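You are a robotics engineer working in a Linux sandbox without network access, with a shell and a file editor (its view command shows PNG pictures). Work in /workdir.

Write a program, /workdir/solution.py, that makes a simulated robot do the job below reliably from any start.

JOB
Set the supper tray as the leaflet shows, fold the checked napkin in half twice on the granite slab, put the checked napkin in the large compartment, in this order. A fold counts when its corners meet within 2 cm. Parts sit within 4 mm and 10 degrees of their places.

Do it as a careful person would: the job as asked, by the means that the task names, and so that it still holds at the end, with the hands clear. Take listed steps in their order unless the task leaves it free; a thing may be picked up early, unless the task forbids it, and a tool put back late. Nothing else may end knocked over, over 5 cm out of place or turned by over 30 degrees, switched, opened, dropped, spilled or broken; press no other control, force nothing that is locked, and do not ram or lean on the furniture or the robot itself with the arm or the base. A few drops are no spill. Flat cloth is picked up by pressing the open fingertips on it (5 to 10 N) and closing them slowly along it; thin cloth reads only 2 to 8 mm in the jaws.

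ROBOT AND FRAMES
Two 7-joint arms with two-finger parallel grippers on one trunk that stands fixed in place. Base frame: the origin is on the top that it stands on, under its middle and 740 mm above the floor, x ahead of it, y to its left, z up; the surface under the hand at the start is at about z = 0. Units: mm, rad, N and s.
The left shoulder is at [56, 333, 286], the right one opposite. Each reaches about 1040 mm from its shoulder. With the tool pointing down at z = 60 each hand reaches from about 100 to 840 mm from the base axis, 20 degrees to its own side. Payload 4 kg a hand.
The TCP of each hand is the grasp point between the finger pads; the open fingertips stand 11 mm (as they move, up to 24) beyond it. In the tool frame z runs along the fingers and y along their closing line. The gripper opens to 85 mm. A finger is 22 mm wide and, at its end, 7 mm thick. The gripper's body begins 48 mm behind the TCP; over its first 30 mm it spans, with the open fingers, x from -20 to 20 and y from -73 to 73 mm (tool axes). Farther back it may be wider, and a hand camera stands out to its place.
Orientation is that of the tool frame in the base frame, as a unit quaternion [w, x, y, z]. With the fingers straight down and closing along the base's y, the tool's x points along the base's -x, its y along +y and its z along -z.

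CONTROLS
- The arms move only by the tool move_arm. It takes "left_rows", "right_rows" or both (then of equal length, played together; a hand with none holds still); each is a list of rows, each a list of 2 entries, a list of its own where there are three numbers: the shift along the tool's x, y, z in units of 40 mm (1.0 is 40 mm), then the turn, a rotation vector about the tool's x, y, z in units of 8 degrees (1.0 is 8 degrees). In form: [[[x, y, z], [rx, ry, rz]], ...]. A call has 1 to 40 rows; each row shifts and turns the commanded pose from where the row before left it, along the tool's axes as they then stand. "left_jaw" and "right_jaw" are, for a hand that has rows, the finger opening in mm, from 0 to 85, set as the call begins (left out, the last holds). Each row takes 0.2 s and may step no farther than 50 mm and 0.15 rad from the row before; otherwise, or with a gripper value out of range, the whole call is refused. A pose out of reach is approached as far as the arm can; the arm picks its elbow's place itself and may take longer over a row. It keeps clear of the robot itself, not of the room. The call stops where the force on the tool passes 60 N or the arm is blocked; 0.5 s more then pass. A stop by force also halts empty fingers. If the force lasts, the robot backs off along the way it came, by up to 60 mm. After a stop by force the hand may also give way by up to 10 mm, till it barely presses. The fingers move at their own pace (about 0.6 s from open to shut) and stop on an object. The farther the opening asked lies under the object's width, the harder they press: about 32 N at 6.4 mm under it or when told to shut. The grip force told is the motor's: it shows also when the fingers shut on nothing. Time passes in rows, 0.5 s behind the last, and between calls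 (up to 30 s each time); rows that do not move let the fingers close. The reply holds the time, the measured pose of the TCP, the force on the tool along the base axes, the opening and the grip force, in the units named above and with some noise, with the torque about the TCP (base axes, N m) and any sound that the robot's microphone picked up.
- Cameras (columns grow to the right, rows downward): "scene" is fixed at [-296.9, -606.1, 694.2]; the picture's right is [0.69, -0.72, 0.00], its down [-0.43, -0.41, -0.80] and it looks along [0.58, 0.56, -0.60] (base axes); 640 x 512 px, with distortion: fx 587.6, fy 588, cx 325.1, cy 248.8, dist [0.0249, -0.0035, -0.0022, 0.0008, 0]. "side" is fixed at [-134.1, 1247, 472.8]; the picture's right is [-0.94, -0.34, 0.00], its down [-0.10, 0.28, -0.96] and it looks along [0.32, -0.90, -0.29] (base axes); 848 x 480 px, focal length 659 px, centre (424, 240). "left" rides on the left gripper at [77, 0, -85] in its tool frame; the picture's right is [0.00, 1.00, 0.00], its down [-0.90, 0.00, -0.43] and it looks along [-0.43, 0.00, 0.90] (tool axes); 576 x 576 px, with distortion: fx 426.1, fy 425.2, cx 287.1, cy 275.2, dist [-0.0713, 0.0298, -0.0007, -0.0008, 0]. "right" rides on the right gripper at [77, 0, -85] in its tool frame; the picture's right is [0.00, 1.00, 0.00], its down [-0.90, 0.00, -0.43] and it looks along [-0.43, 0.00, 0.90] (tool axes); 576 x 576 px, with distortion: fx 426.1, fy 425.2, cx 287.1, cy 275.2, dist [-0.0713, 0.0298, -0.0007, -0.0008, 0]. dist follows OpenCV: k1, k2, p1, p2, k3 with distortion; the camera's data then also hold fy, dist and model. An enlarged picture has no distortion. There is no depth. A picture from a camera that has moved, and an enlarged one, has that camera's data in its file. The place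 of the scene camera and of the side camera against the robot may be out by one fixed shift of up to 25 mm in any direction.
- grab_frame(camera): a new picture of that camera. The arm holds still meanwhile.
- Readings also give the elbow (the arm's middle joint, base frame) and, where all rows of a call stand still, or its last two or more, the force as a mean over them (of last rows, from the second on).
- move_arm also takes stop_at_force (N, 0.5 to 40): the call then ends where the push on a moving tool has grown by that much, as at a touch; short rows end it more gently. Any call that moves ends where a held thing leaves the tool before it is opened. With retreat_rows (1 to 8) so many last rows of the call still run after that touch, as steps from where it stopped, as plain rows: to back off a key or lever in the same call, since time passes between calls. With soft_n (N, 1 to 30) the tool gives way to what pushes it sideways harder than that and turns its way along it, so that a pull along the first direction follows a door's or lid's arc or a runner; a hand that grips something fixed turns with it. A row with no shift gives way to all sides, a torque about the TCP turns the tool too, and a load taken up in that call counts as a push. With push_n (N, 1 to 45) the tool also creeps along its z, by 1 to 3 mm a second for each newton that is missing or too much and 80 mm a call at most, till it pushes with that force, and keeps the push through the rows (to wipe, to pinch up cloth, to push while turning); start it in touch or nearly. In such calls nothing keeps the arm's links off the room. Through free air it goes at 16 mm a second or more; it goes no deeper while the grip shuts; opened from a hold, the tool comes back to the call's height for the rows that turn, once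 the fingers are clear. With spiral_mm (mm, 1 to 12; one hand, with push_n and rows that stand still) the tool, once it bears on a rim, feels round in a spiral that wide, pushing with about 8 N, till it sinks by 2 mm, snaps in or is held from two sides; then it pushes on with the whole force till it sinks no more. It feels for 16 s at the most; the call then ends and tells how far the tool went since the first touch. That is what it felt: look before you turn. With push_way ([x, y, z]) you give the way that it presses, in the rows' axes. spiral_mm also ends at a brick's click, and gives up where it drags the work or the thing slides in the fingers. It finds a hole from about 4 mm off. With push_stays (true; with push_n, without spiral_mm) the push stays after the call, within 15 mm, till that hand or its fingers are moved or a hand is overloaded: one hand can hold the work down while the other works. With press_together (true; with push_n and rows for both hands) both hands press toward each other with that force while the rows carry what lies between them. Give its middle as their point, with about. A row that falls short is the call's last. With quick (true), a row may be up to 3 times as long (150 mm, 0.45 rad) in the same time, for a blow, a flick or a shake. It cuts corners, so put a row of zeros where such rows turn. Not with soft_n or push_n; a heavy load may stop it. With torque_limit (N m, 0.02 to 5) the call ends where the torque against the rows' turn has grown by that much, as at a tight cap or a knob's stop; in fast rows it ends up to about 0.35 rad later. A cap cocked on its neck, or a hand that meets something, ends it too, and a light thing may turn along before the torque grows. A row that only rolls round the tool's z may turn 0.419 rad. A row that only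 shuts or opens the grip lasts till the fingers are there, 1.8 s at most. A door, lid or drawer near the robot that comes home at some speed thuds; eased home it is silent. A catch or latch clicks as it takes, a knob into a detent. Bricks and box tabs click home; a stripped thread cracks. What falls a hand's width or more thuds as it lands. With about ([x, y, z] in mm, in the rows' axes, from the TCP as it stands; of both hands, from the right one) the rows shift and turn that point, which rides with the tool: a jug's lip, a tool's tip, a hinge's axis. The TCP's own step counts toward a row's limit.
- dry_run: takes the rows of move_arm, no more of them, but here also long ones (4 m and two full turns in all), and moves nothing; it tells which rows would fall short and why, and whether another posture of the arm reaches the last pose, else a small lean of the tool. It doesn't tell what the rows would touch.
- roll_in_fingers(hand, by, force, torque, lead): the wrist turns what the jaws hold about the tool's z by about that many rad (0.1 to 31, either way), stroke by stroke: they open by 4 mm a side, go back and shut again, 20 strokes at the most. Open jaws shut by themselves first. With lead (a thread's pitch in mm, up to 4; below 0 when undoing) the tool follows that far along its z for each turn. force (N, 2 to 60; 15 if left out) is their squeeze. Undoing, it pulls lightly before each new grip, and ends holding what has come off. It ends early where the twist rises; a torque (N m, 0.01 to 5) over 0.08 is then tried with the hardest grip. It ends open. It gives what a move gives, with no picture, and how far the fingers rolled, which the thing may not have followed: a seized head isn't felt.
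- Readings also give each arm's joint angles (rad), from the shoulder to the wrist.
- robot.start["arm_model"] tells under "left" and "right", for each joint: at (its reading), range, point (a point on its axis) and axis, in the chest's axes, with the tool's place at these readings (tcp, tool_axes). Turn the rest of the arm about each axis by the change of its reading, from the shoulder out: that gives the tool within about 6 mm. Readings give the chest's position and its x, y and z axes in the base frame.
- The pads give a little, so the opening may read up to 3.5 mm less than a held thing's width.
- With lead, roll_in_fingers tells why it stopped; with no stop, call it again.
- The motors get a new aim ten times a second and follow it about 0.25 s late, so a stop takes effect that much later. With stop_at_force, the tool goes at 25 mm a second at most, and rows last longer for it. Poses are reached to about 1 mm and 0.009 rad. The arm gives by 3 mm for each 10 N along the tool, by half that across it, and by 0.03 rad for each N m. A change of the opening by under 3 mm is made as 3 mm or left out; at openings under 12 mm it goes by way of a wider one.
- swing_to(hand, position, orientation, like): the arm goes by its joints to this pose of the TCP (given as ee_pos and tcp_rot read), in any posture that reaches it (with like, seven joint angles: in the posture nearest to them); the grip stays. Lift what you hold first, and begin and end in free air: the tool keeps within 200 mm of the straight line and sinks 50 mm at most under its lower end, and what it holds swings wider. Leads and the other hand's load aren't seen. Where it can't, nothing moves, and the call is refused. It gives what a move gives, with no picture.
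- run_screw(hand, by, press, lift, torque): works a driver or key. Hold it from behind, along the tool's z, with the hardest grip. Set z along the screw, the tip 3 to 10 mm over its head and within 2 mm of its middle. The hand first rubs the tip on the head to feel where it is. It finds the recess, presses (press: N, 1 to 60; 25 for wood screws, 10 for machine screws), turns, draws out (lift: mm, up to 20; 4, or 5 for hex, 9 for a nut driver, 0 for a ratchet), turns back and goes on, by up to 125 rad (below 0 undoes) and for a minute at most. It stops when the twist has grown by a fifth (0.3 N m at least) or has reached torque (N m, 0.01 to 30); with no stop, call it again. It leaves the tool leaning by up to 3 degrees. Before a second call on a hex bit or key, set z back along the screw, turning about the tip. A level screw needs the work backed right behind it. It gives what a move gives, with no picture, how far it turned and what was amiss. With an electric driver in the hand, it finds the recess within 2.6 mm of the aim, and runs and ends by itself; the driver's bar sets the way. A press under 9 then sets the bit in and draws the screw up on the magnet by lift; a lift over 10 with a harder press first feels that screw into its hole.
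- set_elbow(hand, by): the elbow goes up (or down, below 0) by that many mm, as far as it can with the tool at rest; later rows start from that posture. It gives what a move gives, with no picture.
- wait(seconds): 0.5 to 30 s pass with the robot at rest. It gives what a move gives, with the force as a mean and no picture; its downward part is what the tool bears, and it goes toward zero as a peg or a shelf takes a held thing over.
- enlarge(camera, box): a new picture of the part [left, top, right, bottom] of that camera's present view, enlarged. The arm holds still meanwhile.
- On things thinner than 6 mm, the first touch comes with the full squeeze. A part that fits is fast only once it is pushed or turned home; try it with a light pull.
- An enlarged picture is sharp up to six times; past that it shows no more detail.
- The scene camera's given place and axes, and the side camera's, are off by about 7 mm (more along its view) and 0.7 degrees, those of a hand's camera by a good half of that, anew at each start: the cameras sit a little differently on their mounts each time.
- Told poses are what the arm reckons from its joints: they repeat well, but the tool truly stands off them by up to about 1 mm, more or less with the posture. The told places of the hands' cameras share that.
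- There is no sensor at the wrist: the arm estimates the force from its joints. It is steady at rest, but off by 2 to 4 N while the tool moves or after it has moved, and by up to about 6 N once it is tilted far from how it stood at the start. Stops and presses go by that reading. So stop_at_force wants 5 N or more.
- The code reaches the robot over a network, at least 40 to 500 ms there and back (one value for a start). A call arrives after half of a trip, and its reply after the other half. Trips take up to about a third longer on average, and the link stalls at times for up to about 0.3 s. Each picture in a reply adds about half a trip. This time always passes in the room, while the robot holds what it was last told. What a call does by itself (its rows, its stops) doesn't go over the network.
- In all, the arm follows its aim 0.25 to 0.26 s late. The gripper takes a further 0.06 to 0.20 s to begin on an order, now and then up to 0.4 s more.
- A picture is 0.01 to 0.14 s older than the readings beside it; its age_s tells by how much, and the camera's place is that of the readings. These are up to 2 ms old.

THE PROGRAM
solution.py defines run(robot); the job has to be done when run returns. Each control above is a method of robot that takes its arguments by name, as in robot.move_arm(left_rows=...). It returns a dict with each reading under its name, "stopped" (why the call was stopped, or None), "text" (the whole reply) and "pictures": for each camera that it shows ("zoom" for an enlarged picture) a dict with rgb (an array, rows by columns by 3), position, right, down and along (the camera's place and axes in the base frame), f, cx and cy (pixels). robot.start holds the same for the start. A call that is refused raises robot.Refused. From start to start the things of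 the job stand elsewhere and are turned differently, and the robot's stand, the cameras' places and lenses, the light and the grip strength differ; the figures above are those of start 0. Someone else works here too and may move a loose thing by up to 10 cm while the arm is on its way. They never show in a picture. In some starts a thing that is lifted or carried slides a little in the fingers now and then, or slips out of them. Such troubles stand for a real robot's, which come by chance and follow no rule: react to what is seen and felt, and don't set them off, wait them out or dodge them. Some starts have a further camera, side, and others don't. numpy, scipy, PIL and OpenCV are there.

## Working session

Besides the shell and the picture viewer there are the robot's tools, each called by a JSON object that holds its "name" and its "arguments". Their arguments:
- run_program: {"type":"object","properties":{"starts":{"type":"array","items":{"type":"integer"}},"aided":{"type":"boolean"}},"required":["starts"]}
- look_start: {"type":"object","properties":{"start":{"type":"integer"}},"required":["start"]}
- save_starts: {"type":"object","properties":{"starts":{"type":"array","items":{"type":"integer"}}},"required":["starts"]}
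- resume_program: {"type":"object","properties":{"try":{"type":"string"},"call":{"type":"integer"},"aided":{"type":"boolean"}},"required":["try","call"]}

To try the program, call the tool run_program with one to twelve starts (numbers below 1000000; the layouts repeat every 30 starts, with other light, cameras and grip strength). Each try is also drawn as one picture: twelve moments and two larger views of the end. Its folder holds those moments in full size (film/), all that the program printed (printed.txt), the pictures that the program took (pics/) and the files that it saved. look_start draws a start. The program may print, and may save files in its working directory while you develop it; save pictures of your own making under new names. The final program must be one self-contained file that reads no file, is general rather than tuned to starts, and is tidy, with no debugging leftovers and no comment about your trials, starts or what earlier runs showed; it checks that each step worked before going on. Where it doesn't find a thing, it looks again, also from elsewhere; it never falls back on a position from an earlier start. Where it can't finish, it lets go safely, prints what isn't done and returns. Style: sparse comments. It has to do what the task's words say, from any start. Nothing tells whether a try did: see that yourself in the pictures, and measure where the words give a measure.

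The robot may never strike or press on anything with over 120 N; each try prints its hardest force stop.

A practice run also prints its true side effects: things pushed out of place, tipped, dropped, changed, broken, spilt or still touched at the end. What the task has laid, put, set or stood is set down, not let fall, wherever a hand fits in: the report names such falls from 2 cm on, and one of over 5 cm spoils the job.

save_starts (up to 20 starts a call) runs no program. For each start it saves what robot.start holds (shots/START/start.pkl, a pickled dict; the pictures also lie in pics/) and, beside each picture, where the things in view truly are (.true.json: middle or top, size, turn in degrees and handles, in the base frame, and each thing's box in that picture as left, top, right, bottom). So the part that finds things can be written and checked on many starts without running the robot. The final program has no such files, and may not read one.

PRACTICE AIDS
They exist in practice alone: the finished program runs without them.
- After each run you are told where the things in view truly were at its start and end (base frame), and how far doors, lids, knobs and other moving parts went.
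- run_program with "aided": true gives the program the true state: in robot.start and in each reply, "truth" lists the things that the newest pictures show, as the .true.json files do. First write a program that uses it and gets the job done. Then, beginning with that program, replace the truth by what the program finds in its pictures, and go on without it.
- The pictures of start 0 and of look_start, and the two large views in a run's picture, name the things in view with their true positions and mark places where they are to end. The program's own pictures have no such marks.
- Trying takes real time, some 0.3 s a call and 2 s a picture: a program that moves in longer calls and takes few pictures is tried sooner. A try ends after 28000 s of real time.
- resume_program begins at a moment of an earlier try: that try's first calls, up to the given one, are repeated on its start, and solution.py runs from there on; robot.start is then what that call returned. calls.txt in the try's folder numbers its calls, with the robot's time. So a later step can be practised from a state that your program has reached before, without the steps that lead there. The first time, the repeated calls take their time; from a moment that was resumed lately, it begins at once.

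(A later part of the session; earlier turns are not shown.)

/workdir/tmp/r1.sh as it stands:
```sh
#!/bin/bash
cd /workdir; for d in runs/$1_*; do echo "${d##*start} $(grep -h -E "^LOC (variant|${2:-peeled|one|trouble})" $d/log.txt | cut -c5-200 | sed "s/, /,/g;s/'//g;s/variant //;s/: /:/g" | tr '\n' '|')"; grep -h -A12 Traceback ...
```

{"name": "run_program", "arguments": {"starts": [10801,10836,10809,10803,10834,10805,10842,10823,10800,10802,10807,10813], "aided": true}}

```text
start 10801: the program ran to its end; ended at 146 s after 58 calls; force stops 0; side effects: none; picture: runs/045_start10801/film.png
truly, at the start (base frame, mm): soup cup middle [119.0, -215.0, 34.0], turned -61.0 degrees; soup cup cover middle [304.0, -238.0, 17.0], turned -103.0 degrees; salt pot middle [503.0, -54.0, 27.0], turned 155.0 degrees; pepper pot middle [505.0, -152.0, 27.0], turned -71.0 degrees; relish dish middle [434.0, -202.0, 16.0], turned -82.0 degrees; beech soup spoon middle [233.0, -122.0, 7.0], turned -121.0 degrees; checked napkin middle [371.0, -806.0, 8.0], its own corners [[209.0, -634.0, 9.0], [202.0, -958.0, 9.0], [525.0, -972.0, 9.0], [532.0, -648.0, 9.0]], 100% lying open; granite slab top [371.0, -806.0, 8.0], turned -91.0 degrees; large compartment top [301.0, -404.0, 6.0], turned -91.0 degrees; empanada middle [422.0, 59.0, 23.0], turned -88.0 degrees; supper tray middle [357.0, -435.0, 9.0], turned -91.0 degrees; leaflet middle [646.0, -390.0, 133.0], turned -91.0 degrees; empanada middle [340.0, 60.0, 23.0], turned -97.0 degrees; walnut board middle [340.0, 60.0, 6.0], turned -91.0 degrees; empanada middle [258.0, 61.0, 23.0], turned -86.0 degrees; white pizza box right front ear middle [468.0, 249.0, 2.0], turned to -0.0 degrees (shut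 90.0, open 0.0)
truly, at the end (base frame, mm): soup cup middle [119.0, -215.0, 34.0], turned -61.0 degrees; soup cup cover middle [304.0, -238.0, 17.0], turned -103.0 degrees; salt pot middle [503.0, -54.0, 27.0], turned 155.0 degrees; pepper pot middle [505.0, -152.0, 27.0], turned -71.0 degrees; relish dish middle [434.0, -202.0, 16.0], turned -82.0 degrees; beech soup spoon middle [233.0, -122.0, 7.0], turned -121.0 degrees; checked napkin middle [304.0, -405.0, 12.0], its own corners [[231.0, -325.0, 7.0], [247.0, -334.0, 16.0], [217.0, -343.0, 7.0], [224.0, -346.0, 7.0]], 26% lying open; granite slab top [371.0, -806.0, 8.0], turned -91.0 degrees; large compartment top [301.0, -404.0, 6.0], turned -91.0 degrees; supper tray middle [357.0, -435.0, 9.0], turned -91.0 degrees; leaflet middle [646.0, -390.0, 133.0], turned -91.0 degrees
truly, parts that move: white pizza box right front ear turns from 90 (shut) to 0 (open) degrees: -0 at the start, -0 to -0 on the way, -0 at the end; white pizza box lid turns from 90 (shut) to 0 (open) degrees: 0 at the start, 0 to 0 on the way, 0 at the end; white pizza box right lid wing turns from 90 (shut) to 0 (open) degrees: 0 at the start, 0 to 0 on the way, 0 at the end; white pizza box back wall turns from 90 (shut) to 0 (open) degrees: -0 at the start, -0 to -0 on the way, -0 at the end

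start 10836: the program ran to its end; ended at 159 s after 58 calls; force stops 0; side effects: none; picture: runs/045_start10836/film.png
truly, at the start (base frame, mm): soup cup middle [106.0, -219.0, 34.0], turned -32.0 degrees; soup cup cover middle [248.0, -190.0, 17.0], turned -114.0 degrees; salt pot middle [501.0, -48.0, 27.0], turned 130.0 degrees; pepper pot middle [455.0, -117.0, 27.0], turned -36.0 degrees; relish dish middle [396.0, -270.0, 16.0], turned -95.0 degrees; beech soup spoon middle [216.0, -116.0, 7.0], turned -87.0 degrees; checked napkin middle [371.0, -806.0, 8.0], its own corners [[209.0, -634.0, 9.0], [202.0, -958.0, 9.0], [525.0, -972.0, 9.0], [532.0, -648.0, 9.0]], 100% lying open; granite slab top [371.0, -806.0, 8.0], turned -91.0 degrees; large compartment top [301.0, -404.0, 6.0], turned -91.0 degrees; empanada middle [422.0, 59.0, 23.0], turned -88.0 degrees; empanada middle [340.0, 60.0, 23.0], turned -97.0 degrees; walnut board middle [340.0, 60.0, 6.0], turned -91.0 degrees; supper tray middle [357.0, -435.0, 9.0], turned -91.0 degrees; leaflet middle [646.0, -390.0, 133.0], turned -91.0 degrees; white pizza box right front ear middle [468.0, 249.0, 2.0], turned to -0.0 degrees (shut 90.0, open 0.0); empanada middle [258.0, 61.0, 23.0], turned -86.0 degrees
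truly, at the end (base frame, mm): soup cup middle [106.0, -219.0, 34.0], turned -32.0 degrees; soup cup cover middle [248.0, -190.0, 17.0], turned -114.0 degrees; salt pot middle [501.0, -48.0, 27.0], turned 130.0 degrees; pepper pot middle [455.0, -117.0, 27.0], turned -36.0 degrees; relish dish middle [396.0, -270.0, 16.0], turned -95.0 degrees; beech soup spoon middle [216.0, -116.0, 7.0], turned -87.0 degrees; checked napkin middle [301.0, -405.0, 12.0], its own corners [[227.0, -323.0, 9.0], [235.0, -313.0, 7.0], [223.0, -338.0, 8.0], [227.0, -338.0, 7.0]], 26% lying open; granite slab top [371.0, -806.0, 8.0], turned -91.0 degrees; large compartment top [301.0, -404.0, 6.0], turned -91.0 degrees; supper tray middle [357.0, -435.0, 9.0], turned -91.0 degrees; leaflet middle [646.0, -390.0, 133.0], turned -91.0 degrees
truly, parts that move: white pizza box right front ear turns from 90 (shut) to 0 (open) degrees: -0 at the start, -0 to -0 on the way, -0 at the end; white pizza box lid flap turns from 90 (shut) to 0 (open) degrees: 0 at the start, 0 to 0 on the way, 0 at the end; white pizza box left lid wing turns from 90 (shut) to 0 (open) degrees: 0 at the start, 0 to 0 on the way, 0 at the end; white pizza box lid turns from 90 (shut) to 0 (open) degrees: 0 at the start, 0 to 0 on the way, 0 at the end; white pizza box left back ear turns from 90 (shut) to 0 (open) degrees: 0 at the start, 0 to 0 on the way, 0 at the end; white pizza box back wall turns from 90 (shut) to 0 (open) degrees: -0 at the start, -0 to -0 on the way, -0 at the end

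start 10809: the program ran to its end; ended at 87 s after 39 calls; force stops 0; side effects: none; picture: runs/045_start10809/film.png
truly, at the start (base frame, mm): soup cup middle [107.0, -208.0, 34.0], turned 19.0 degrees; soup cup cover middle [346.0, -248.0, 17.0], turned -91.0 degrees; salt pot middle [568.0, -109.0, 27.0], turned 78.0 degrees; pepper pot middle [482.0, -127.0, 27.0], turned -70.0 degrees; relish dish middle [422.0, -176.0, 16.0], turned -74.0 degrees; beech soup spoon middle [200.0, -110.0, 7.0], turned 21.0 degrees; checked napkin middle [371.0, -806.0, 8.0], its own corners [[209.0, -634.0, 9.0], [202.0, -958.0, 9.0], [525.0, -972.0, 9.0], [532.0, -648.0, 9.0]], 100% lying open; granite slab top [371.0, -806.0, 8.0], turned -91.0 degrees; large compartment top [301.0, -404.0, 6.0], turned -91.0 degrees; supper tray middle [357.0, -435.0, 9.0], turned -91.0 degrees; empanada middle [422.0, 59.0, 23.0], turned -88.0 degrees; leaflet middle [650.0, -391.0, 133.0], turned -91.0 degrees; empanada middle [340.0, 60.0, 23.0], turned -97.0 degrees; walnut board middle [340.0, 60.0, 6.0], turned -91.0 degrees; empanada middle [258.0, 61.0, 23.0], turned -86.0 degrees
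truly, at the end (base frame, mm): soup cup middle [107.0, -208.0, 34.0], turned 19.0 degrees; soup cup cover middle [346.0, -248.0, 17.0], turned -91.0 degrees; salt pot middle [568.0, -109.0, 27.0], turned 78.0 degrees; pepper pot middle [482.0, -127.0, 27.0], turned -70.0 degrees; relish dish middle [422.0, -176.0, 16.0], turned -74.0 degrees; beech soup spoon middle [200.0, -110.0, 7.0], turned 21.0 degrees; checked napkin middle [409.0, -731.0, 13.0], its own corners [[487.0, -656.0, 9.0], [461.0, -710.0, 12.0], [480.0, -650.0, 10.0], [478.0, -652.0, 9.0]], 27% lying open; granite slab top [371.0, -806.0, 8.0], turned -91.0 degrees; large compartment top [301.0, -404.0, 6.0], turned -91.0 degrees; supper tray middle [357.0, -435.0, 9.0], turned -91.0 degrees; leaflet middle [650.0, -391.0, 133.0], turned -91.0 degrees
truly, parts that move: white pizza box lid flap turns from 90 (shut) to 0 (open) degrees: 0 at the start, 0 to 0 on the way, 0 at the end; white pizza box lid turns from 90 (shut) to 0 (open) degrees: 0 at the start, 0 to 0 on the way, 0 at the end; white pizza box right lid wing turns from 90 (shut) to 0 (open) degrees: 0 at the start, 0 to 0 on the way, 0 at the end; white pizza box back wall turns from 90 (shut) to 0 (open) degrees: -0 at the start, -0 to -0 on the way, -0 at the end; white pizza box right back ear turns from 90 (shut) to 0 (open) degrees: 0 at the start, 0 to 0 on the way, 0 at the end

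start 10803: the program ran to its end; ended at 158 s after 60 calls; force stops 0; side effects: none; picture: runs/045_start10803/film.png
truly, at the start (base frame, mm): soup cup middle [98.0, -72.0, 34.0], turned -141.0 degrees; soup cup cover middle [260.0, -11.0, 17.0], turned -125.0 degrees; salt pot middle [429.0, 120.0, 27.0], turned 133.0 degrees; pepper pot middle [475.0, 150.0, 27.0], turned -144.0 degrees; relish dish middle [401.0, -43.0, 16.0], turned -117.0 degrees; beech soup spoon middle [228.0, 78.0, 7.0], turned -80.0 degrees; checked napkin middle [371.0, -594.0, 8.0], its own corners [[209.0, -422.0, 9.0], [202.0, -746.0, 9.0], [525.0, -759.0, 9.0], [532.0, -436.0, 9.0]], 100% lying open; granite slab top [371.0, -593.0, 8.0], turned -91.0 degrees; large compartment top [301.0, -192.0, 6.0], turned -91.0 degrees; supper tray middle [357.0, -223.0, 9.0], turned -91.0 degrees; leaflet middle [646.0, -178.0, 133.0], turned -91.0 degrees; empanada middle [422.0, 271.0, 23.0], turned -88.0 degrees; empanada middle [340.0, 272.0, 23.0], turned -97.0 degrees; walnut board middle [340.0, 272.0, 6.0], turned -91.0 degrees; empanada middle [258.0, 273.0, 23.0], turned -86.0 degrees
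truly, at the end (base frame, mm): soup cup middle [98.0, -72.0, 34.0], turned -141.0 degrees; soup cup cover middle [260.0, -11.0, 17.0], turned -125.0 degrees; salt pot middle [429.0, 120.0, 27.0], turned 133.0 degrees; pepper pot middle [475.0, 150.0, 27.0], turned -144.0 degrees; relish dish middle [401.0, -43.0, 16.0], turned -117.0 degrees; beech soup spoon middle [228.0, 78.0, 7.0], turned -80.0 degrees; checked napkin middle [307.0, -203.0, 12.0], its own corners [[224.0, -127.0, 8.0], [226.0, -137.0, 10.0], [221.0, -144.0, 7.0], [231.0, -134.0, 7.0]], 26% lying open; granite slab top [371.0, -593.0, 8.0], turned -91.0 degrees; large compartment top [301.0, -192.0, 6.0], turned -91.0 degrees; supper tray middle [357.0, -223.0, 9.0], turned -91.0 degrees; leaflet middle [646.0, -178.0, 133.0], turned -91.0 degrees

start 10834: the program ran to its end; ended at 70 s after 23 calls; force stops 0; side effects: none; picture: runs/045_start10834/film.png
truly, at the start (base frame, mm): soup cup middle [143.0, 6.0, 34.0], turned -72.0 degrees; soup cup cover middle [373.0, -22.0, 17.0], turned -105.0 degrees; salt pot middle [442.0, 121.0, 27.0], turned -176.0 degrees; pepper pot middle [480.0, 65.0, 27.0], turned 71.0 degrees; relish dish middle [505.0, 169.0, 16.0], turned 58.0 degrees; beech soup spoon middle [283.0, 100.0, 7.0], turned -77.0 degrees; checked napkin middle [371.0, -594.0, 8.0], its own corners [[209.0, -422.0, 9.0], [202.0, -746.0, 9.0], [525.0, -759.0, 9.0], [532.0, -436.0, 9.0]], 100% lying open; granite slab top [371.0, -593.0, 8.0], turned -91.0 degrees; large compartment top [301.0, -192.0, 6.0], turned -91.0 degrees; leaflet middle [646.0, -178.0, 133.0], turned -91.0 degrees; supper tray middle [357.0, -223.0, 9.0], turned -91.0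 degrees; empanada middle [422.0, 271.0, 23.0], turned -88.0 degrees; empanada middle [340.0, 272.0, 23.0], turned -97.0 degrees
truly, at the end (base frame, mm): soup cup middle [143.0, 6.0, 34.0], turned -72.0 degrees; soup cup cover middle [373.0, -22.0, 17.0], turned -105.0 degrees; salt pot middle [442.0, 121.0, 27.0], turned -176.0 degrees; pepper pot middle [480.0, 65.0, 27.0], turned 71.0 degrees; relish dish middle [505.0, 169.0, 16.0], turned 58.0 degrees; beech soup spoon middle [283.0, 100.0, 7.0], turned -77.0 degrees; checked napkin middle [391.0, -667.0, 11.0], its own corners [[218.0, -734.0, 9.0], [237.0, -750.0, 9.0], [559.0, -735.0, 9.0], [513.0, -684.0, 36.0]], 54% lying open; granite slab top [371.0, -593.0, 8.0], turned -91.0 degrees; large compartment top [301.0, -192.0, 6.0], turned -91.0 degrees
truly, parts that move: white pizza box back wall turns from 90 (shut) to 0 (open) degrees: -0 at the start, -0 to -0 on the way, -0 at the end; white pizza box left back ear turns from 90 (shut) to 0 (open) degrees: 0 at the start, 0 to 0 on the way, 0 at the end; white pizza box lid turns from 90 (shut) to 0 (open) degrees: 0 at the start, 0 to 0 on the way, 0 at the end; white pizza box left lid wing turns from 90 (shut) to 0 (open) degrees: 0 at the start, 0 to 0 on the way, 0 at the end; white pizza box left side turns from 90 (shut) to 0 (open) degrees: 0 at the start, 0 to 0 on the way, 0 at the end; white pizza box right back ear turns from 90 (shut) to 0 (open) degrees: 0 at the start, 0 to 0 on the way, 0 at the end

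start 10805: the program ran to its end; ended at 70 s after 23 calls; force stops 0; side effects: none; picture: runs/045_start10805/film.png
truly, at the start (base frame, mm): soup cup middle [110.0, -59.0, 34.0], turned 23.0 degrees; soup cup cover middle [252.0, 16.0, 17.0], turned -70.0 degrees; salt pot middle [445.0, 111.0, 27.0], turned 111.0 degrees; pepper pot middle [484.0, 57.0, 27.0], turned -123.0 degrees; relish dish middle [511.0, 169.0, 16.0], turned 139.0 degrees; beech soup spoon middle [249.0, 84.0, 7.0], turned -122.0 degrees; checked napkin middle [371.0, -594.0, 8.0], its own corners [[209.0, -422.0, 9.0], [202.0, -746.0, 9.0], [525.0, -759.0, 9.0], [532.0, -436.0, 9.0]], 100% lying open; granite slab top [371.0, -593.0, 8.0], turned -91.0 degrees; large compartment top [301.0, -192.0, 6.0], turned -91.0 degrees; leaflet middle [646.0, -178.0, 133.0], turned -91.0 degrees; supper tray middle [357.0, -223.0, 9.0], turned -91.0 degrees; empanada middle [422.0, 271.0, 23.0], turned -88.0 degrees
truly, at the end (base frame, mm): soup cup middle [110.0, -59.0, 34.0], turned 23.0 degrees; soup cup cover middle [252.0, 16.0, 17.0], turned -70.0 degrees; salt pot middle [445.0, 111.0, 27.0], turned 111.0 degrees; pepper pot middle [484.0, 57.0, 27.0], turned -123.0 degrees; relish dish middle [511.0, 169.0, 16.0], turned 139.0 degrees; beech soup spoon middle [249.0, 84.0, 7.0], turned -122.0 degrees; checked napkin middle [377.0, -663.0, 12.0], its own corners [[224.0, -756.0, 9.0], [213.0, -736.0, 9.0], [536.0, -740.0, 9.0], [510.0, -662.0, 50.0]], 52% lying open; granite slab top [371.0, -593.0, 8.0], turned -91.0 degrees; large compartment top [301.0, -192.0, 6.0], turned -91.0 degrees
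truly, parts that move: white pizza box back wall turns from 90 (shut) to 0 (open) degrees: -0 at the start, -0 to -0 on the way, -0 at the end; white pizza box lid turns from 90 (shut) to 0 (open) degrees: 0 at the start, 0 to 0 on the way, 0 at the end; white pizza box right back ear turns from 90 (shut) to 0 (open) degrees: 0 at the start, 0 to 0 on the way, 0 at the end; white pizza box right lid wing turns from 90 (shut) to 0 (open) degrees: 0 at the start, 0 to 0 on the way, 0 at the end; white pizza box right side turns from 90 (shut) to 0 (open) degrees: 0 at the start, 0 to 0 on the way, 0 at the end

start 10842: the program ran to its end; ended at 182 s after 75 calls; force stops 0; side effects: supper napkin is still touched; picture: runs/045_start10842/film.png
truly, at the start (base frame, mm): soup cup middle [121.0, -45.0, 34.0], turned -26.0 degrees; soup cup cover middle [259.0, -2.0, 17.0], turned -118.0 degrees; salt pot middle [594.0, 133.0, 27.0], turned -79.0 degrees; pepper pot middle [515.0, 101.0, 27.0], turned 33.0 degrees; relish dish middle [453.0, -16.0, 16.0], turned -111.0 degrees; beech soup spoon middle [292.0, 63.0, 7.0], turned -116.0 degrees; checked napkin middle [371.0, -594.0, 8.0], its own corners [[209.0, -422.0, 9.0], [202.0, -746.0, 9.0], [525.0, -759.0, 9.0], [532.0, -436.0, 9.0]], 100% lying open; granite slab top [371.0, -593.0, 8.0], turned -91.0 degrees; large compartment top [301.0, -192.0, 6.0], turned -91.0 degrees; leaflet middle [646.0, -178.0, 133.0], turned -91.0 degrees; supper tray middle [357.0, -223.0, 9.0], turned -91.0 degrees
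truly, at the end (base frame, mm): soup cup middle [121.0, -45.0, 34.0], turned -26.0 degrees; soup cup cover middle [259.0, -2.0, 17.0], turned -118.0 degrees; salt pot middle [594.0, 133.0, 27.0], turned -79.0 degrees; pepper pot middle [515.0, 101.0, 27.0], turned 33.0 degrees; relish dish middle [453.0, -16.0, 16.0], turned -111.0 degrees; beech soup spoon middle [292.0, 63.0, 7.0], turned -116.0 degrees; checked napkin middle [170.0, -395.0, 33.0], its own corners [[89.0, -380.0, 2.0], [99.0, -405.0, 1.0], [120.0, -350.0, 1.0], [96.0, -379.0, 1.0]], 14% lying open; granite slab top [371.0, -593.0, 8.0], turned -91.0 degrees; large compartment top [301.0, -192.0, 6.0], turned -91.0 degrees; supper tray middle [357.0, -223.0, 9.0], turned -91.0 degrees
truly, parts that move: white pizza box back wall turns from 90 (shut) to 0 (open) degrees: -0 at the start, -0 to -0 on the way, -0 at the end; white pizza box left back ear turns from 90 (shut) to 0 (open) degrees: 0 at the start, 0 to 0 on the way, 0 at the end; white pizza box lid turns from 90 (shut) to 0 (open) degrees: 0 at the start, 0 to 0 on the way, 0 at the end; white pizza box left lid wing turns from 90 (shut) to 0 (open) degrees: 0 at the start, 0 to 0 on the way, 0 at the end; white pizza box left side turns from 90 (shut) to 0 (open) degrees: 0 at the start, 0 to 0 on the way, 0 at the end; white pizza box right back ear turns from 90 (shut) to 0 (open) degrees: 0 at the start, 0 to 0 on the way, 0 at the end

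start 10823: the program ran to its end; ended at 150 s after 63 calls; force stops 0; side effects: none; picture: runs/045_start10823/film.png
truly, at the start (base frame, mm): soup cup middle [100.0, 68.0, 34.0], turned -82.0 degrees; soup cup cover middle [263.0, 34.0, 17.0], turned -61.0 degrees; salt pot middle [514.0, 137.0, 27.0], turned 87.0 degrees; pepper pot middle [450.0, 173.0, 27.0], turned 61.0 degrees; relish dish middle [419.0, 83.0, 16.0], turned -73.0 degrees; beech soup spoon middle [273.0, 144.0, 7.0], turned -67.0 degrees; checked napkin middle [371.0, -524.0, 8.0], its own corners [[209.0, -352.0, 9.0], [202.0, -675.0, 9.0], [525.0, -689.0, 9.0], [532.0, -365.0, 9.0]], 100% lying open; granite slab top [371.0, -523.0, 8.0], turned -91.0 degrees; large compartment top [301.0, -122.0, 6.0], turned -91.0 degrees; supper tray middle [357.0, -152.0, 9.0], turned -91.0 degrees; leaflet middle [646.0, -107.0, 133.0], turned -91.0 degrees
truly, at the end (base frame, mm): soup cup middle [100.0, 68.0, 34.0], turned -82.0 degrees; soup cup cover middle [263.0, 34.0, 17.0], turned -61.0 degrees; salt pot middle [514.0, 137.0, 27.0], turned 87.0 degrees; pepper pot middle [450.0, 173.0, 27.0], turned 61.0 degrees; relish dish middle [419.0, 83.0, 16.0], turned -73.0 degrees; beech soup spoon middle [273.0, 144.0, 7.0], turned -67.0 degrees; checked napkin middle [297.0, -118.0, 12.0], its own corners [[378.0, -38.0, 7.0], [371.0, -42.0, 10.0], [358.0, -40.0, 7.0], [377.0, -53.0, 7.0]], 25% lying open; granite slab top [371.0, -523.0, 8.0], turned -91.0 degrees; large compartment top [301.0, -122.0, 6.0], turned -91.0 degrees; supper tray middle [357.0, -152.0, 9.0], turned -91.0 degrees; leaflet middle [646.0, -107.0, 133.0], turned -91.0 degrees
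truly, parts that move: white pizza box left back ear turns from 90 (shut) to 0 (open) degrees: 0 at the start, 0 to 0 on the way, 0 at the end; white pizza box left side turns from 90 (shut) to 0 (open) degrees: 0 at the start, 0 to 0 on the way, 0 at the end

start 10800: the program ran to its end; ended at 183 s after 69 calls; force stops 0; side effects: none; picture: runs/045_start10800/film.png
truly, at the start (base frame, mm): soup cup middle [277.0, 378.0, 34.0], turned -109.0 degrees; soup cup cover middle [344.0, 318.0, 17.0], turned -93.0 degrees; salt pot middle [447.0, 454.0, 27.0], turned 125.0 degrees; pepper pot middle [530.0, 531.0, 27.0], turned -140.0 degrees; relish dish middle [460.0, 334.0, 16.0], turned -91.0 degrees; beech soup spoon middle [193.0, 418.0, 7.0], turned -59.0 degrees; checked napkin middle [371.0, -241.0, 8.0], its own corners [[209.0, -69.0, 9.0], [202.0, -392.0, 9.0], [525.0, -406.0, 9.0], [532.0, -82.0, 9.0]], 100% lying open; granite slab top [371.0, -240.0, 8.0], turned -91.0 degrees; large compartment top [301.0, 161.0, 6.0], turned -91.0 degrees; supper tray middle [357.0, 130.0, 9.0], turned -91.0 degrees; leaflet middle [646.0, 176.0, 133.0], turned -91.0 degrees; empanada middle [422.0, 624.0, 23.0], turned -88.0 degrees; empanada middle [340.0, 626.0, 23.0], turned -97.0 degrees; walnut board middle [340.0, 626.0, 6.0], turned -91.0 degrees; empanada middle [258.0, 627.0, 23.0], turned -86.0 degrees
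truly, at the end (base frame, mm): soup cup middle [277.0, 378.0, 34.0], turned -109.0 degrees; soup cup cover middle [344.0, 318.0, 17.0], turned -93.0 degrees; salt pot middle [447.0, 454.0, 27.0], turned 125.0 degrees; pepper pot middle [530.0, 531.0, 27.0], turned -140.0 degrees; relish dish middle [460.0, 334.0, 16.0], turned -91.0 degrees; beech soup spoon middle [193.0, 418.0, 7.0], turned -59.0 degrees; checked napkin middle [305.0, 170.0, 12.0], its own corners [[212.0, 256.0, 7.0], [253.0, 231.0, 11.0], [233.0, 242.0, 9.0], [219.0, 242.0, 12.0]], 28% lying open; granite slab top [371.0, -240.0, 8.0], turned -91.0 degrees; large compartment top [301.0, 161.0, 6.0], turned -91.0 degrees; supper tray middle [357.0, 130.0, 9.0], turned -91.0 degrees; leaflet middle [646.0, 176.0, 133.0], turned -91.0 degrees
truly, parts that move: white pizza box left front ear turns from 90 (shut) to 0 (open) degrees: -0 at the start, -0 to -0 on the way, -0 at the end; white pizza box left side turns from 90 (shut) to 0 (open) degrees: 0 at the start, 0 to 0 on the way, 0 at the end; white pizza box inner wall turns from 90 (shut) to 0 (open) degrees: 0 at the start, 0 to 0 on the way, 0 at the end; white pizza box front wall turns from 90 (shut) to 0 (open) degrees: -0 at the start, -0 to -0 on the way, -0 at the end

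start 10802: the program ran to its end; ended at 190 s after 73 calls; force stops 0; side effects: none; picture: runs/045_start10802/film.png
truly, at the start (base frame, mm): soup cup middle [270.0, 428.0, 34.0], turned -118.0 degrees; soup cup cover middle [388.0, 401.0, 17.0], turned -88.0 degrees; salt pot middle [488.0, 572.0, 27.0], turned 119.0 degrees; pepper pot middle [584.0, 579.0, 27.0], turned -162.0 degrees; relish dish middle [500.0, 486.0, 16.0], turned -52.0 degrees; beech soup spoon middle [170.0, 454.0, 7.0], turned -52.0 degrees; checked napkin middle [371.0, -170.0, 8.0], its own corners [[209.0, 2.0, 9.0], [202.0, -322.0, 9.0], [525.0, -335.0, 9.0], [532.0, -12.0, 9.0]], 100% lying open; granite slab top [371.0, -169.0, 8.0], turned -91.0 degrees; large compartment top [301.0, 232.0, 6.0], turned -91.0 degrees; supper tray middle [357.0, 201.0, 9.0], turned -91.0 degrees; empanada middle [422.0, 695.0, 23.0], turned -88.0 degrees; leaflet middle [646.0, 247.0, 133.0], turned -91.0 degrees; empanada middle [340.0, 696.0, 23.0], turned -97.0 degrees; walnut board middle [340.0, 696.0, 6.0], turned -91.0 degrees; empanada middle [258.0, 698.0, 23.0], turned -86.0 degrees
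truly, at the end (base frame, mm): soup cup middle [270.0, 428.0, 34.0], turned -118.0 degrees; soup cup cover middle [388.0, 401.0, 17.0], turned -88.0 degrees; salt pot middle [488.0, 572.0, 27.0], turned 119.0 degrees; pepper pot middle [584.0, 579.0, 27.0], turned -162.0 degrees; relish dish middle [500.0, 486.0, 16.0], turned -52.0 degrees; beech soup spoon middle [170.0, 454.0, 7.0], turned -52.0 degrees; checked napkin middle [301.0, 233.0, 11.0], its own corners [[233.0, 320.0, 7.0], [230.0, 298.0, 13.0], [228.0, 316.0, 9.0], [229.0, 318.0, 9.0]], 27% lying open; granite slab top [371.0, -169.0, 8.0], turned -91.0 degrees; large compartment top [301.0, 232.0, 6.0], turned -91.0 degrees; supper tray middle [357.0, 201.0, 9.0], turned -91.0 degrees; leaflet middle [646.0, 247.0, 133.0], turned -91.0 degrees; empanada middle [258.0, 698.0, 23.0], turned -86.0 degrees

start 10807: the program ran to its end; ended at 159 s after 63 calls; force stops 0; side effects: none; picture: runs/045_start10807/film.png
truly, at the start (base frame, mm): soup cup middle [195.0, 393.0, 34.0], turned -91.0 degrees; soup cup cover middle [359.0, 448.0, 17.0], turned -61.0 degrees; salt pot middle [471.0, 526.0, 27.0], turned -104.0 degrees; pepper pot middle [545.0, 609.0, 27.0], turned -119.0 degrees; relish dish middle [511.0, 457.0, 16.0], turned -95.0 degrees; beech soup spoon middle [264.0, 553.0, 7.0], turned -97.0 degrees; checked napkin middle [407.0, -135.0, 8.0], its own corners [[244.0, 37.0, 9.0], [237.0, -286.0, 9.0], [560.0, -300.0, 9.0], [567.0, 24.0, 9.0]], 100% lying open; granite slab top [406.0, -134.0, 8.0], turned -91.0 degrees; large compartment top [336.0, 267.0, 6.0], turned -91.0 degrees; supper tray middle [392.0, 236.0, 9.0], turned -91.0 degrees;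 empanada middle [375.0, 732.0, 23.0], turned -97.0 degrees; empanada middle [457.0, 730.0, 23.0], turned -88.0 degrees; walnut board middle [375.0, 732.0, 6.0], turned -91.0 degrees; empanada middle [293.0, 733.0, 23.0], turned -86.0 degrees; leaflet middle [682.0, 282.0, 133.0], turned -91.0 degrees
truly, at the end (base frame, mm): soup cup middle [195.0, 393.0, 34.0], turned -91.0 degrees; soup cup cover middle [359.0, 448.0, 17.0], turned -61.0 degrees; salt pot middle [471.0, 526.0, 27.0], turned -104.0 degrees; pepper pot middle [545.0, 609.0, 27.0], turned -119.0 degrees; relish dish middle [511.0, 457.0, 16.0], turned -95.0 degrees; beech soup spoon middle [264.0, 553.0, 7.0], turned -97.0 degrees; checked napkin middle [343.0, 265.0, 13.0], its own corners [[275.0, 317.0, 7.0], [279.0, 343.0, 11.0], [264.0, 341.0, 7.0], [271.0, 344.0, 7.0]], 26% lying open; granite slab top [406.0, -134.0, 8.0], turned -91.0 degrees; large compartment top [336.0, 267.0, 6.0], turned -91.0 degrees; supper tray middle [392.0, 236.0, 9.0], turned -91.0 degrees; leaflet middle [682.0, 282.0, 133.0], turned -91.0 degrees

start 10813: the program ran to its end; ended at 186 s after 81 calls; force stops 0; side effects: none; picture: runs/045_start10813/film.png
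truly, at the start (base frame, mm): soup cup middle [270.0, 349.0, 34.0], turned -82.0 degrees; soup cup cover middle [416.0, 380.0, 17.0], turned -92.0 degrees; salt pot middle [472.0, 497.0, 27.0], turned 49.0 degrees; pepper pot middle [510.0, 434.0, 27.0], turned -59.0 degrees; relish dish middle [536.0, 542.0, 16.0], turned -54.0 degrees; beech soup spoon middle [328.0, 483.0, 7.0], turned -88.0 degrees; checked napkin middle [407.0, -205.0, 8.0], its own corners [[244.0, -33.0, 9.0], [237.0, -357.0, 9.0], [560.0, -370.0, 9.0], [567.0, -47.0, 9.0]], 100% lying open; granite slab top [406.0, -205.0, 8.0], turned -91.0 degrees; large compartment top [336.0, 197.0, 6.0], turned -91.0 degrees; leaflet middle [682.0, 233.0, 133.0], turned -91.0 degrees; supper tray middle [392.0, 166.0, 9.0], turned -91.0 degrees; empanada middle [457.0, 660.0, 23.0], turned -88.0 degrees; empanada middle [375.0, 661.0, 23.0], turned -97.0 degrees; walnut board middle [375.0, 661.0, 6.0], turned -91.0 degrees; empanada middle [293.0, 662.0, 23.0], turned -86.0 degrees
truly, at the end (base frame, mm): soup cup middle [270.0, 349.0, 34.0], turned -82.0 degrees; soup cup cover middle [416.0, 380.0, 17.0], turned -92.0 degrees; salt pot middle [472.0, 497.0, 27.0], turned 49.0 degrees; pepper pot middle [510.0, 434.0, 27.0], turned -59.0 degrees; relish dish middle [536.0, 542.0, 16.0], turned -54.0 degrees; beech soup spoon middle [328.0, 483.0, 7.0], turned -88.0 degrees; checked napkin middle [353.0, 243.0, 26.0], its own corners [[293.0, 315.0, 16.0], [280.0, 270.0, 24.0], [452.0, 273.0, 28.0], [358.0, 183.0, 7.0]], 24% lying open; granite slab top [406.0, -205.0, 8.0], turned -91.0 degrees; large compartment top [336.0, 197.0, 6.0], turned -91.0 degrees; supper tray middle [392.0,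 166.0, 9.0], turned -91.0 degrees; leaflet middle [682.0, 233.0, 133.0], turned -91.0 degrees
truly, parts that move: white pizza box left front ear turns from 90 (shut) to 0 (open) degrees: -0 at the start, -0 to -0 on the way, -0 at the end
```

```bash
cd /workdir; bash tmp/r1.sh 045 'one|two|c-drawn|c-shut|c-end|trouble' | sed 's/top [0-9]* //g'; python tmp/tagm.py 045 6 250 two,end
```

```text
10800 0 {}|one  1-3 [-1,-3] 2-4 [13,3] |two  K1 [6,-2] K2 [-5,-2] K4 [-23,-4] sp 29 |c-drawn  K1 [6,-2] K2 [-5,-2] K4 [-22,-6] sp 28 {jut:24.5}|c-shut [4.8] K1 [6,-2] K2 [-5,-2] K4 [-22,-6] sp 28 {facing:-91}|c-end  K1 [-7,-14] K2 [-21,-14] K4 [-42,-24] sp 48 {off:[3,7],size:[158,182]}|
10801 1 {}|one  1-3 [7,-4] 2-4 [-3,8] |two  K1 [7,-3] K2 [-20,-47] K4 [3,7] sp 59 |c-drawn  K1 [7,-3] K2 [-20,-47] K4 [3,7] sp 59 {jut:24.7}|c-shut [3.9] K1 [7,-2] K2 [-20,-46] K4 [4,12] sp 63 {facing:-91}|c-end  K1 [3,-7] K2 [12,23] K4 [21,6] sp 31 {off:[2,-2],size:[161,158]}|
10802 2 {}|one  1-3 [0,-5] 2-4 [4,1] |two  K1 [6,-2] K2 [9,-7] K4 [-4,-10] sp 13 |c-drawn  K1 [6,-2] K2 [9,-6] K4 [-4,-10] sp 14 {jut:24.5}|c-shut [4.1] K1 [6,-2] K2 [10,-6] K4 [-3,-12] sp 14 {facing:-91}|c-end  K1 [4,-2] K2 [5,-4] K4 [3,-22] sp 22 {off:[0,0],size:[165,150]}|
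10803 3 {}|one  1-3 [-3,-7] 2-4 [14,9] |two  K1 [-3,-4] K2 [1,4] K4 [-14,5] sp 15 |c-drawn  K1 [-3,-4] K2 [0,4] K4 [-15,4] sp 16 {jut:25.4}|c-shut [4.5] K1 [-3,-4] K2 [0,4] K4 [-15,4] sp 16 {facing:-1}|c-end  K1 [-10,10] K2 [-17,3] K4 [-7,5] sp 17 {off:[6,-11],size:[146,159]}|
10805 5 {}|one  1-3 [-78,-28] 2-4 [20,11] |
10807 7 {}|one  1-3 [-7,0] 2-4 [5,8] |two  K1 [-1,2] K2 [3,-3] K4 [-12,-1] sp 15 |c-drawn  K1 [-1,1] K2 [2,-3] K4 [-11,-1] sp 13 {jut:26.5}|c-shut [4.4] K1 [-2,1] K2 [2,-3] K4 [-12,-1] sp 14 {facing:-91}|c-end  K1 [5,27] K2 [12,24] K4 [-3,26] sp 27 {off:[6,-2],size:[158,152]}|
10809 9 {}|one  1-3 [2,0] 2-4 [1,13] |two  K1 [2,2] K2 [-58,-15] K4 [-4,9] sp 63 |
10813 13 {}|one  1-3 [-2,-3] 2-4 [10,2] |two  K1 [5,0] K2 [-1,-1] K4 [-16,-4] sp 21 |c-drawn  K1 [5,0] K2 [-1,-2] K4 [-16,-5] sp 22 {jut:24.2}|c-shut [11.2] K1 [5,1] K2 [-1,-1] K4 [-16,-5] sp 22 {facing:-91}|c-end  K1 [-68,-131] K2 [-160,-40] K4 [12,-45] sp 172 {off:[16,47],size:[168,136]}|
10823 23 {}|one  1-3 [4,-16] 2-4 [6,1] |two  K1 [4,-10] K2 [7,9] K4 [1,5] sp 19 |c-drawn  K1 [5,-9] K2 [9,8] K4 [2,5] sp 17 {jut:27.1}|c-shut [4.5] K1 [4,-10] K2 [8,8] K4 [2,4] sp 18 {facing:-91}|c-end  K1 [13,19] K2 [-2,20] K4 [2,13] sp 23 {off:[-3,1],size:[160,146]}|
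10834 4 {a:62}|one  1-3 [-51,-48] 2-4 [-16,-20] |
10836 6 {a:62}|one  1-3 [4,-5] 2-4 [-6,7] |two  K1 [4,1] K2 [-4,24] K4 [-5,18] sp 24 |c-drawn  K1 [4,1] K2 [-4,24] K4 [-5,18] sp 24 {jut:24.2}|c-shut [4.0] K1 [4,1] K2 [-3,24] K4 [-3,18] sp 24 {facing:-91}|c-end  K1 [0,-4] K2 [25,7] K4 [15,-1] sp 28 {off:[0,-1],size:[148,157]}|
10842 12 {a:62}|one  1-3 [-3,-6] 2-4 [20,13] |two  K1 [-3,1] K2 [3,4] K4 [-17,5] sp 20 |c-drawn  K1 [-3,1] K2 [3,4] K4 [-16,4] sp 19 {jut:24.9}|c-shut [3.6] K1 [-3,2] K2 [2,5] K4 [-16,3] sp 18 {facing:-1}|trouble the napkin wasnt seen whole|
```

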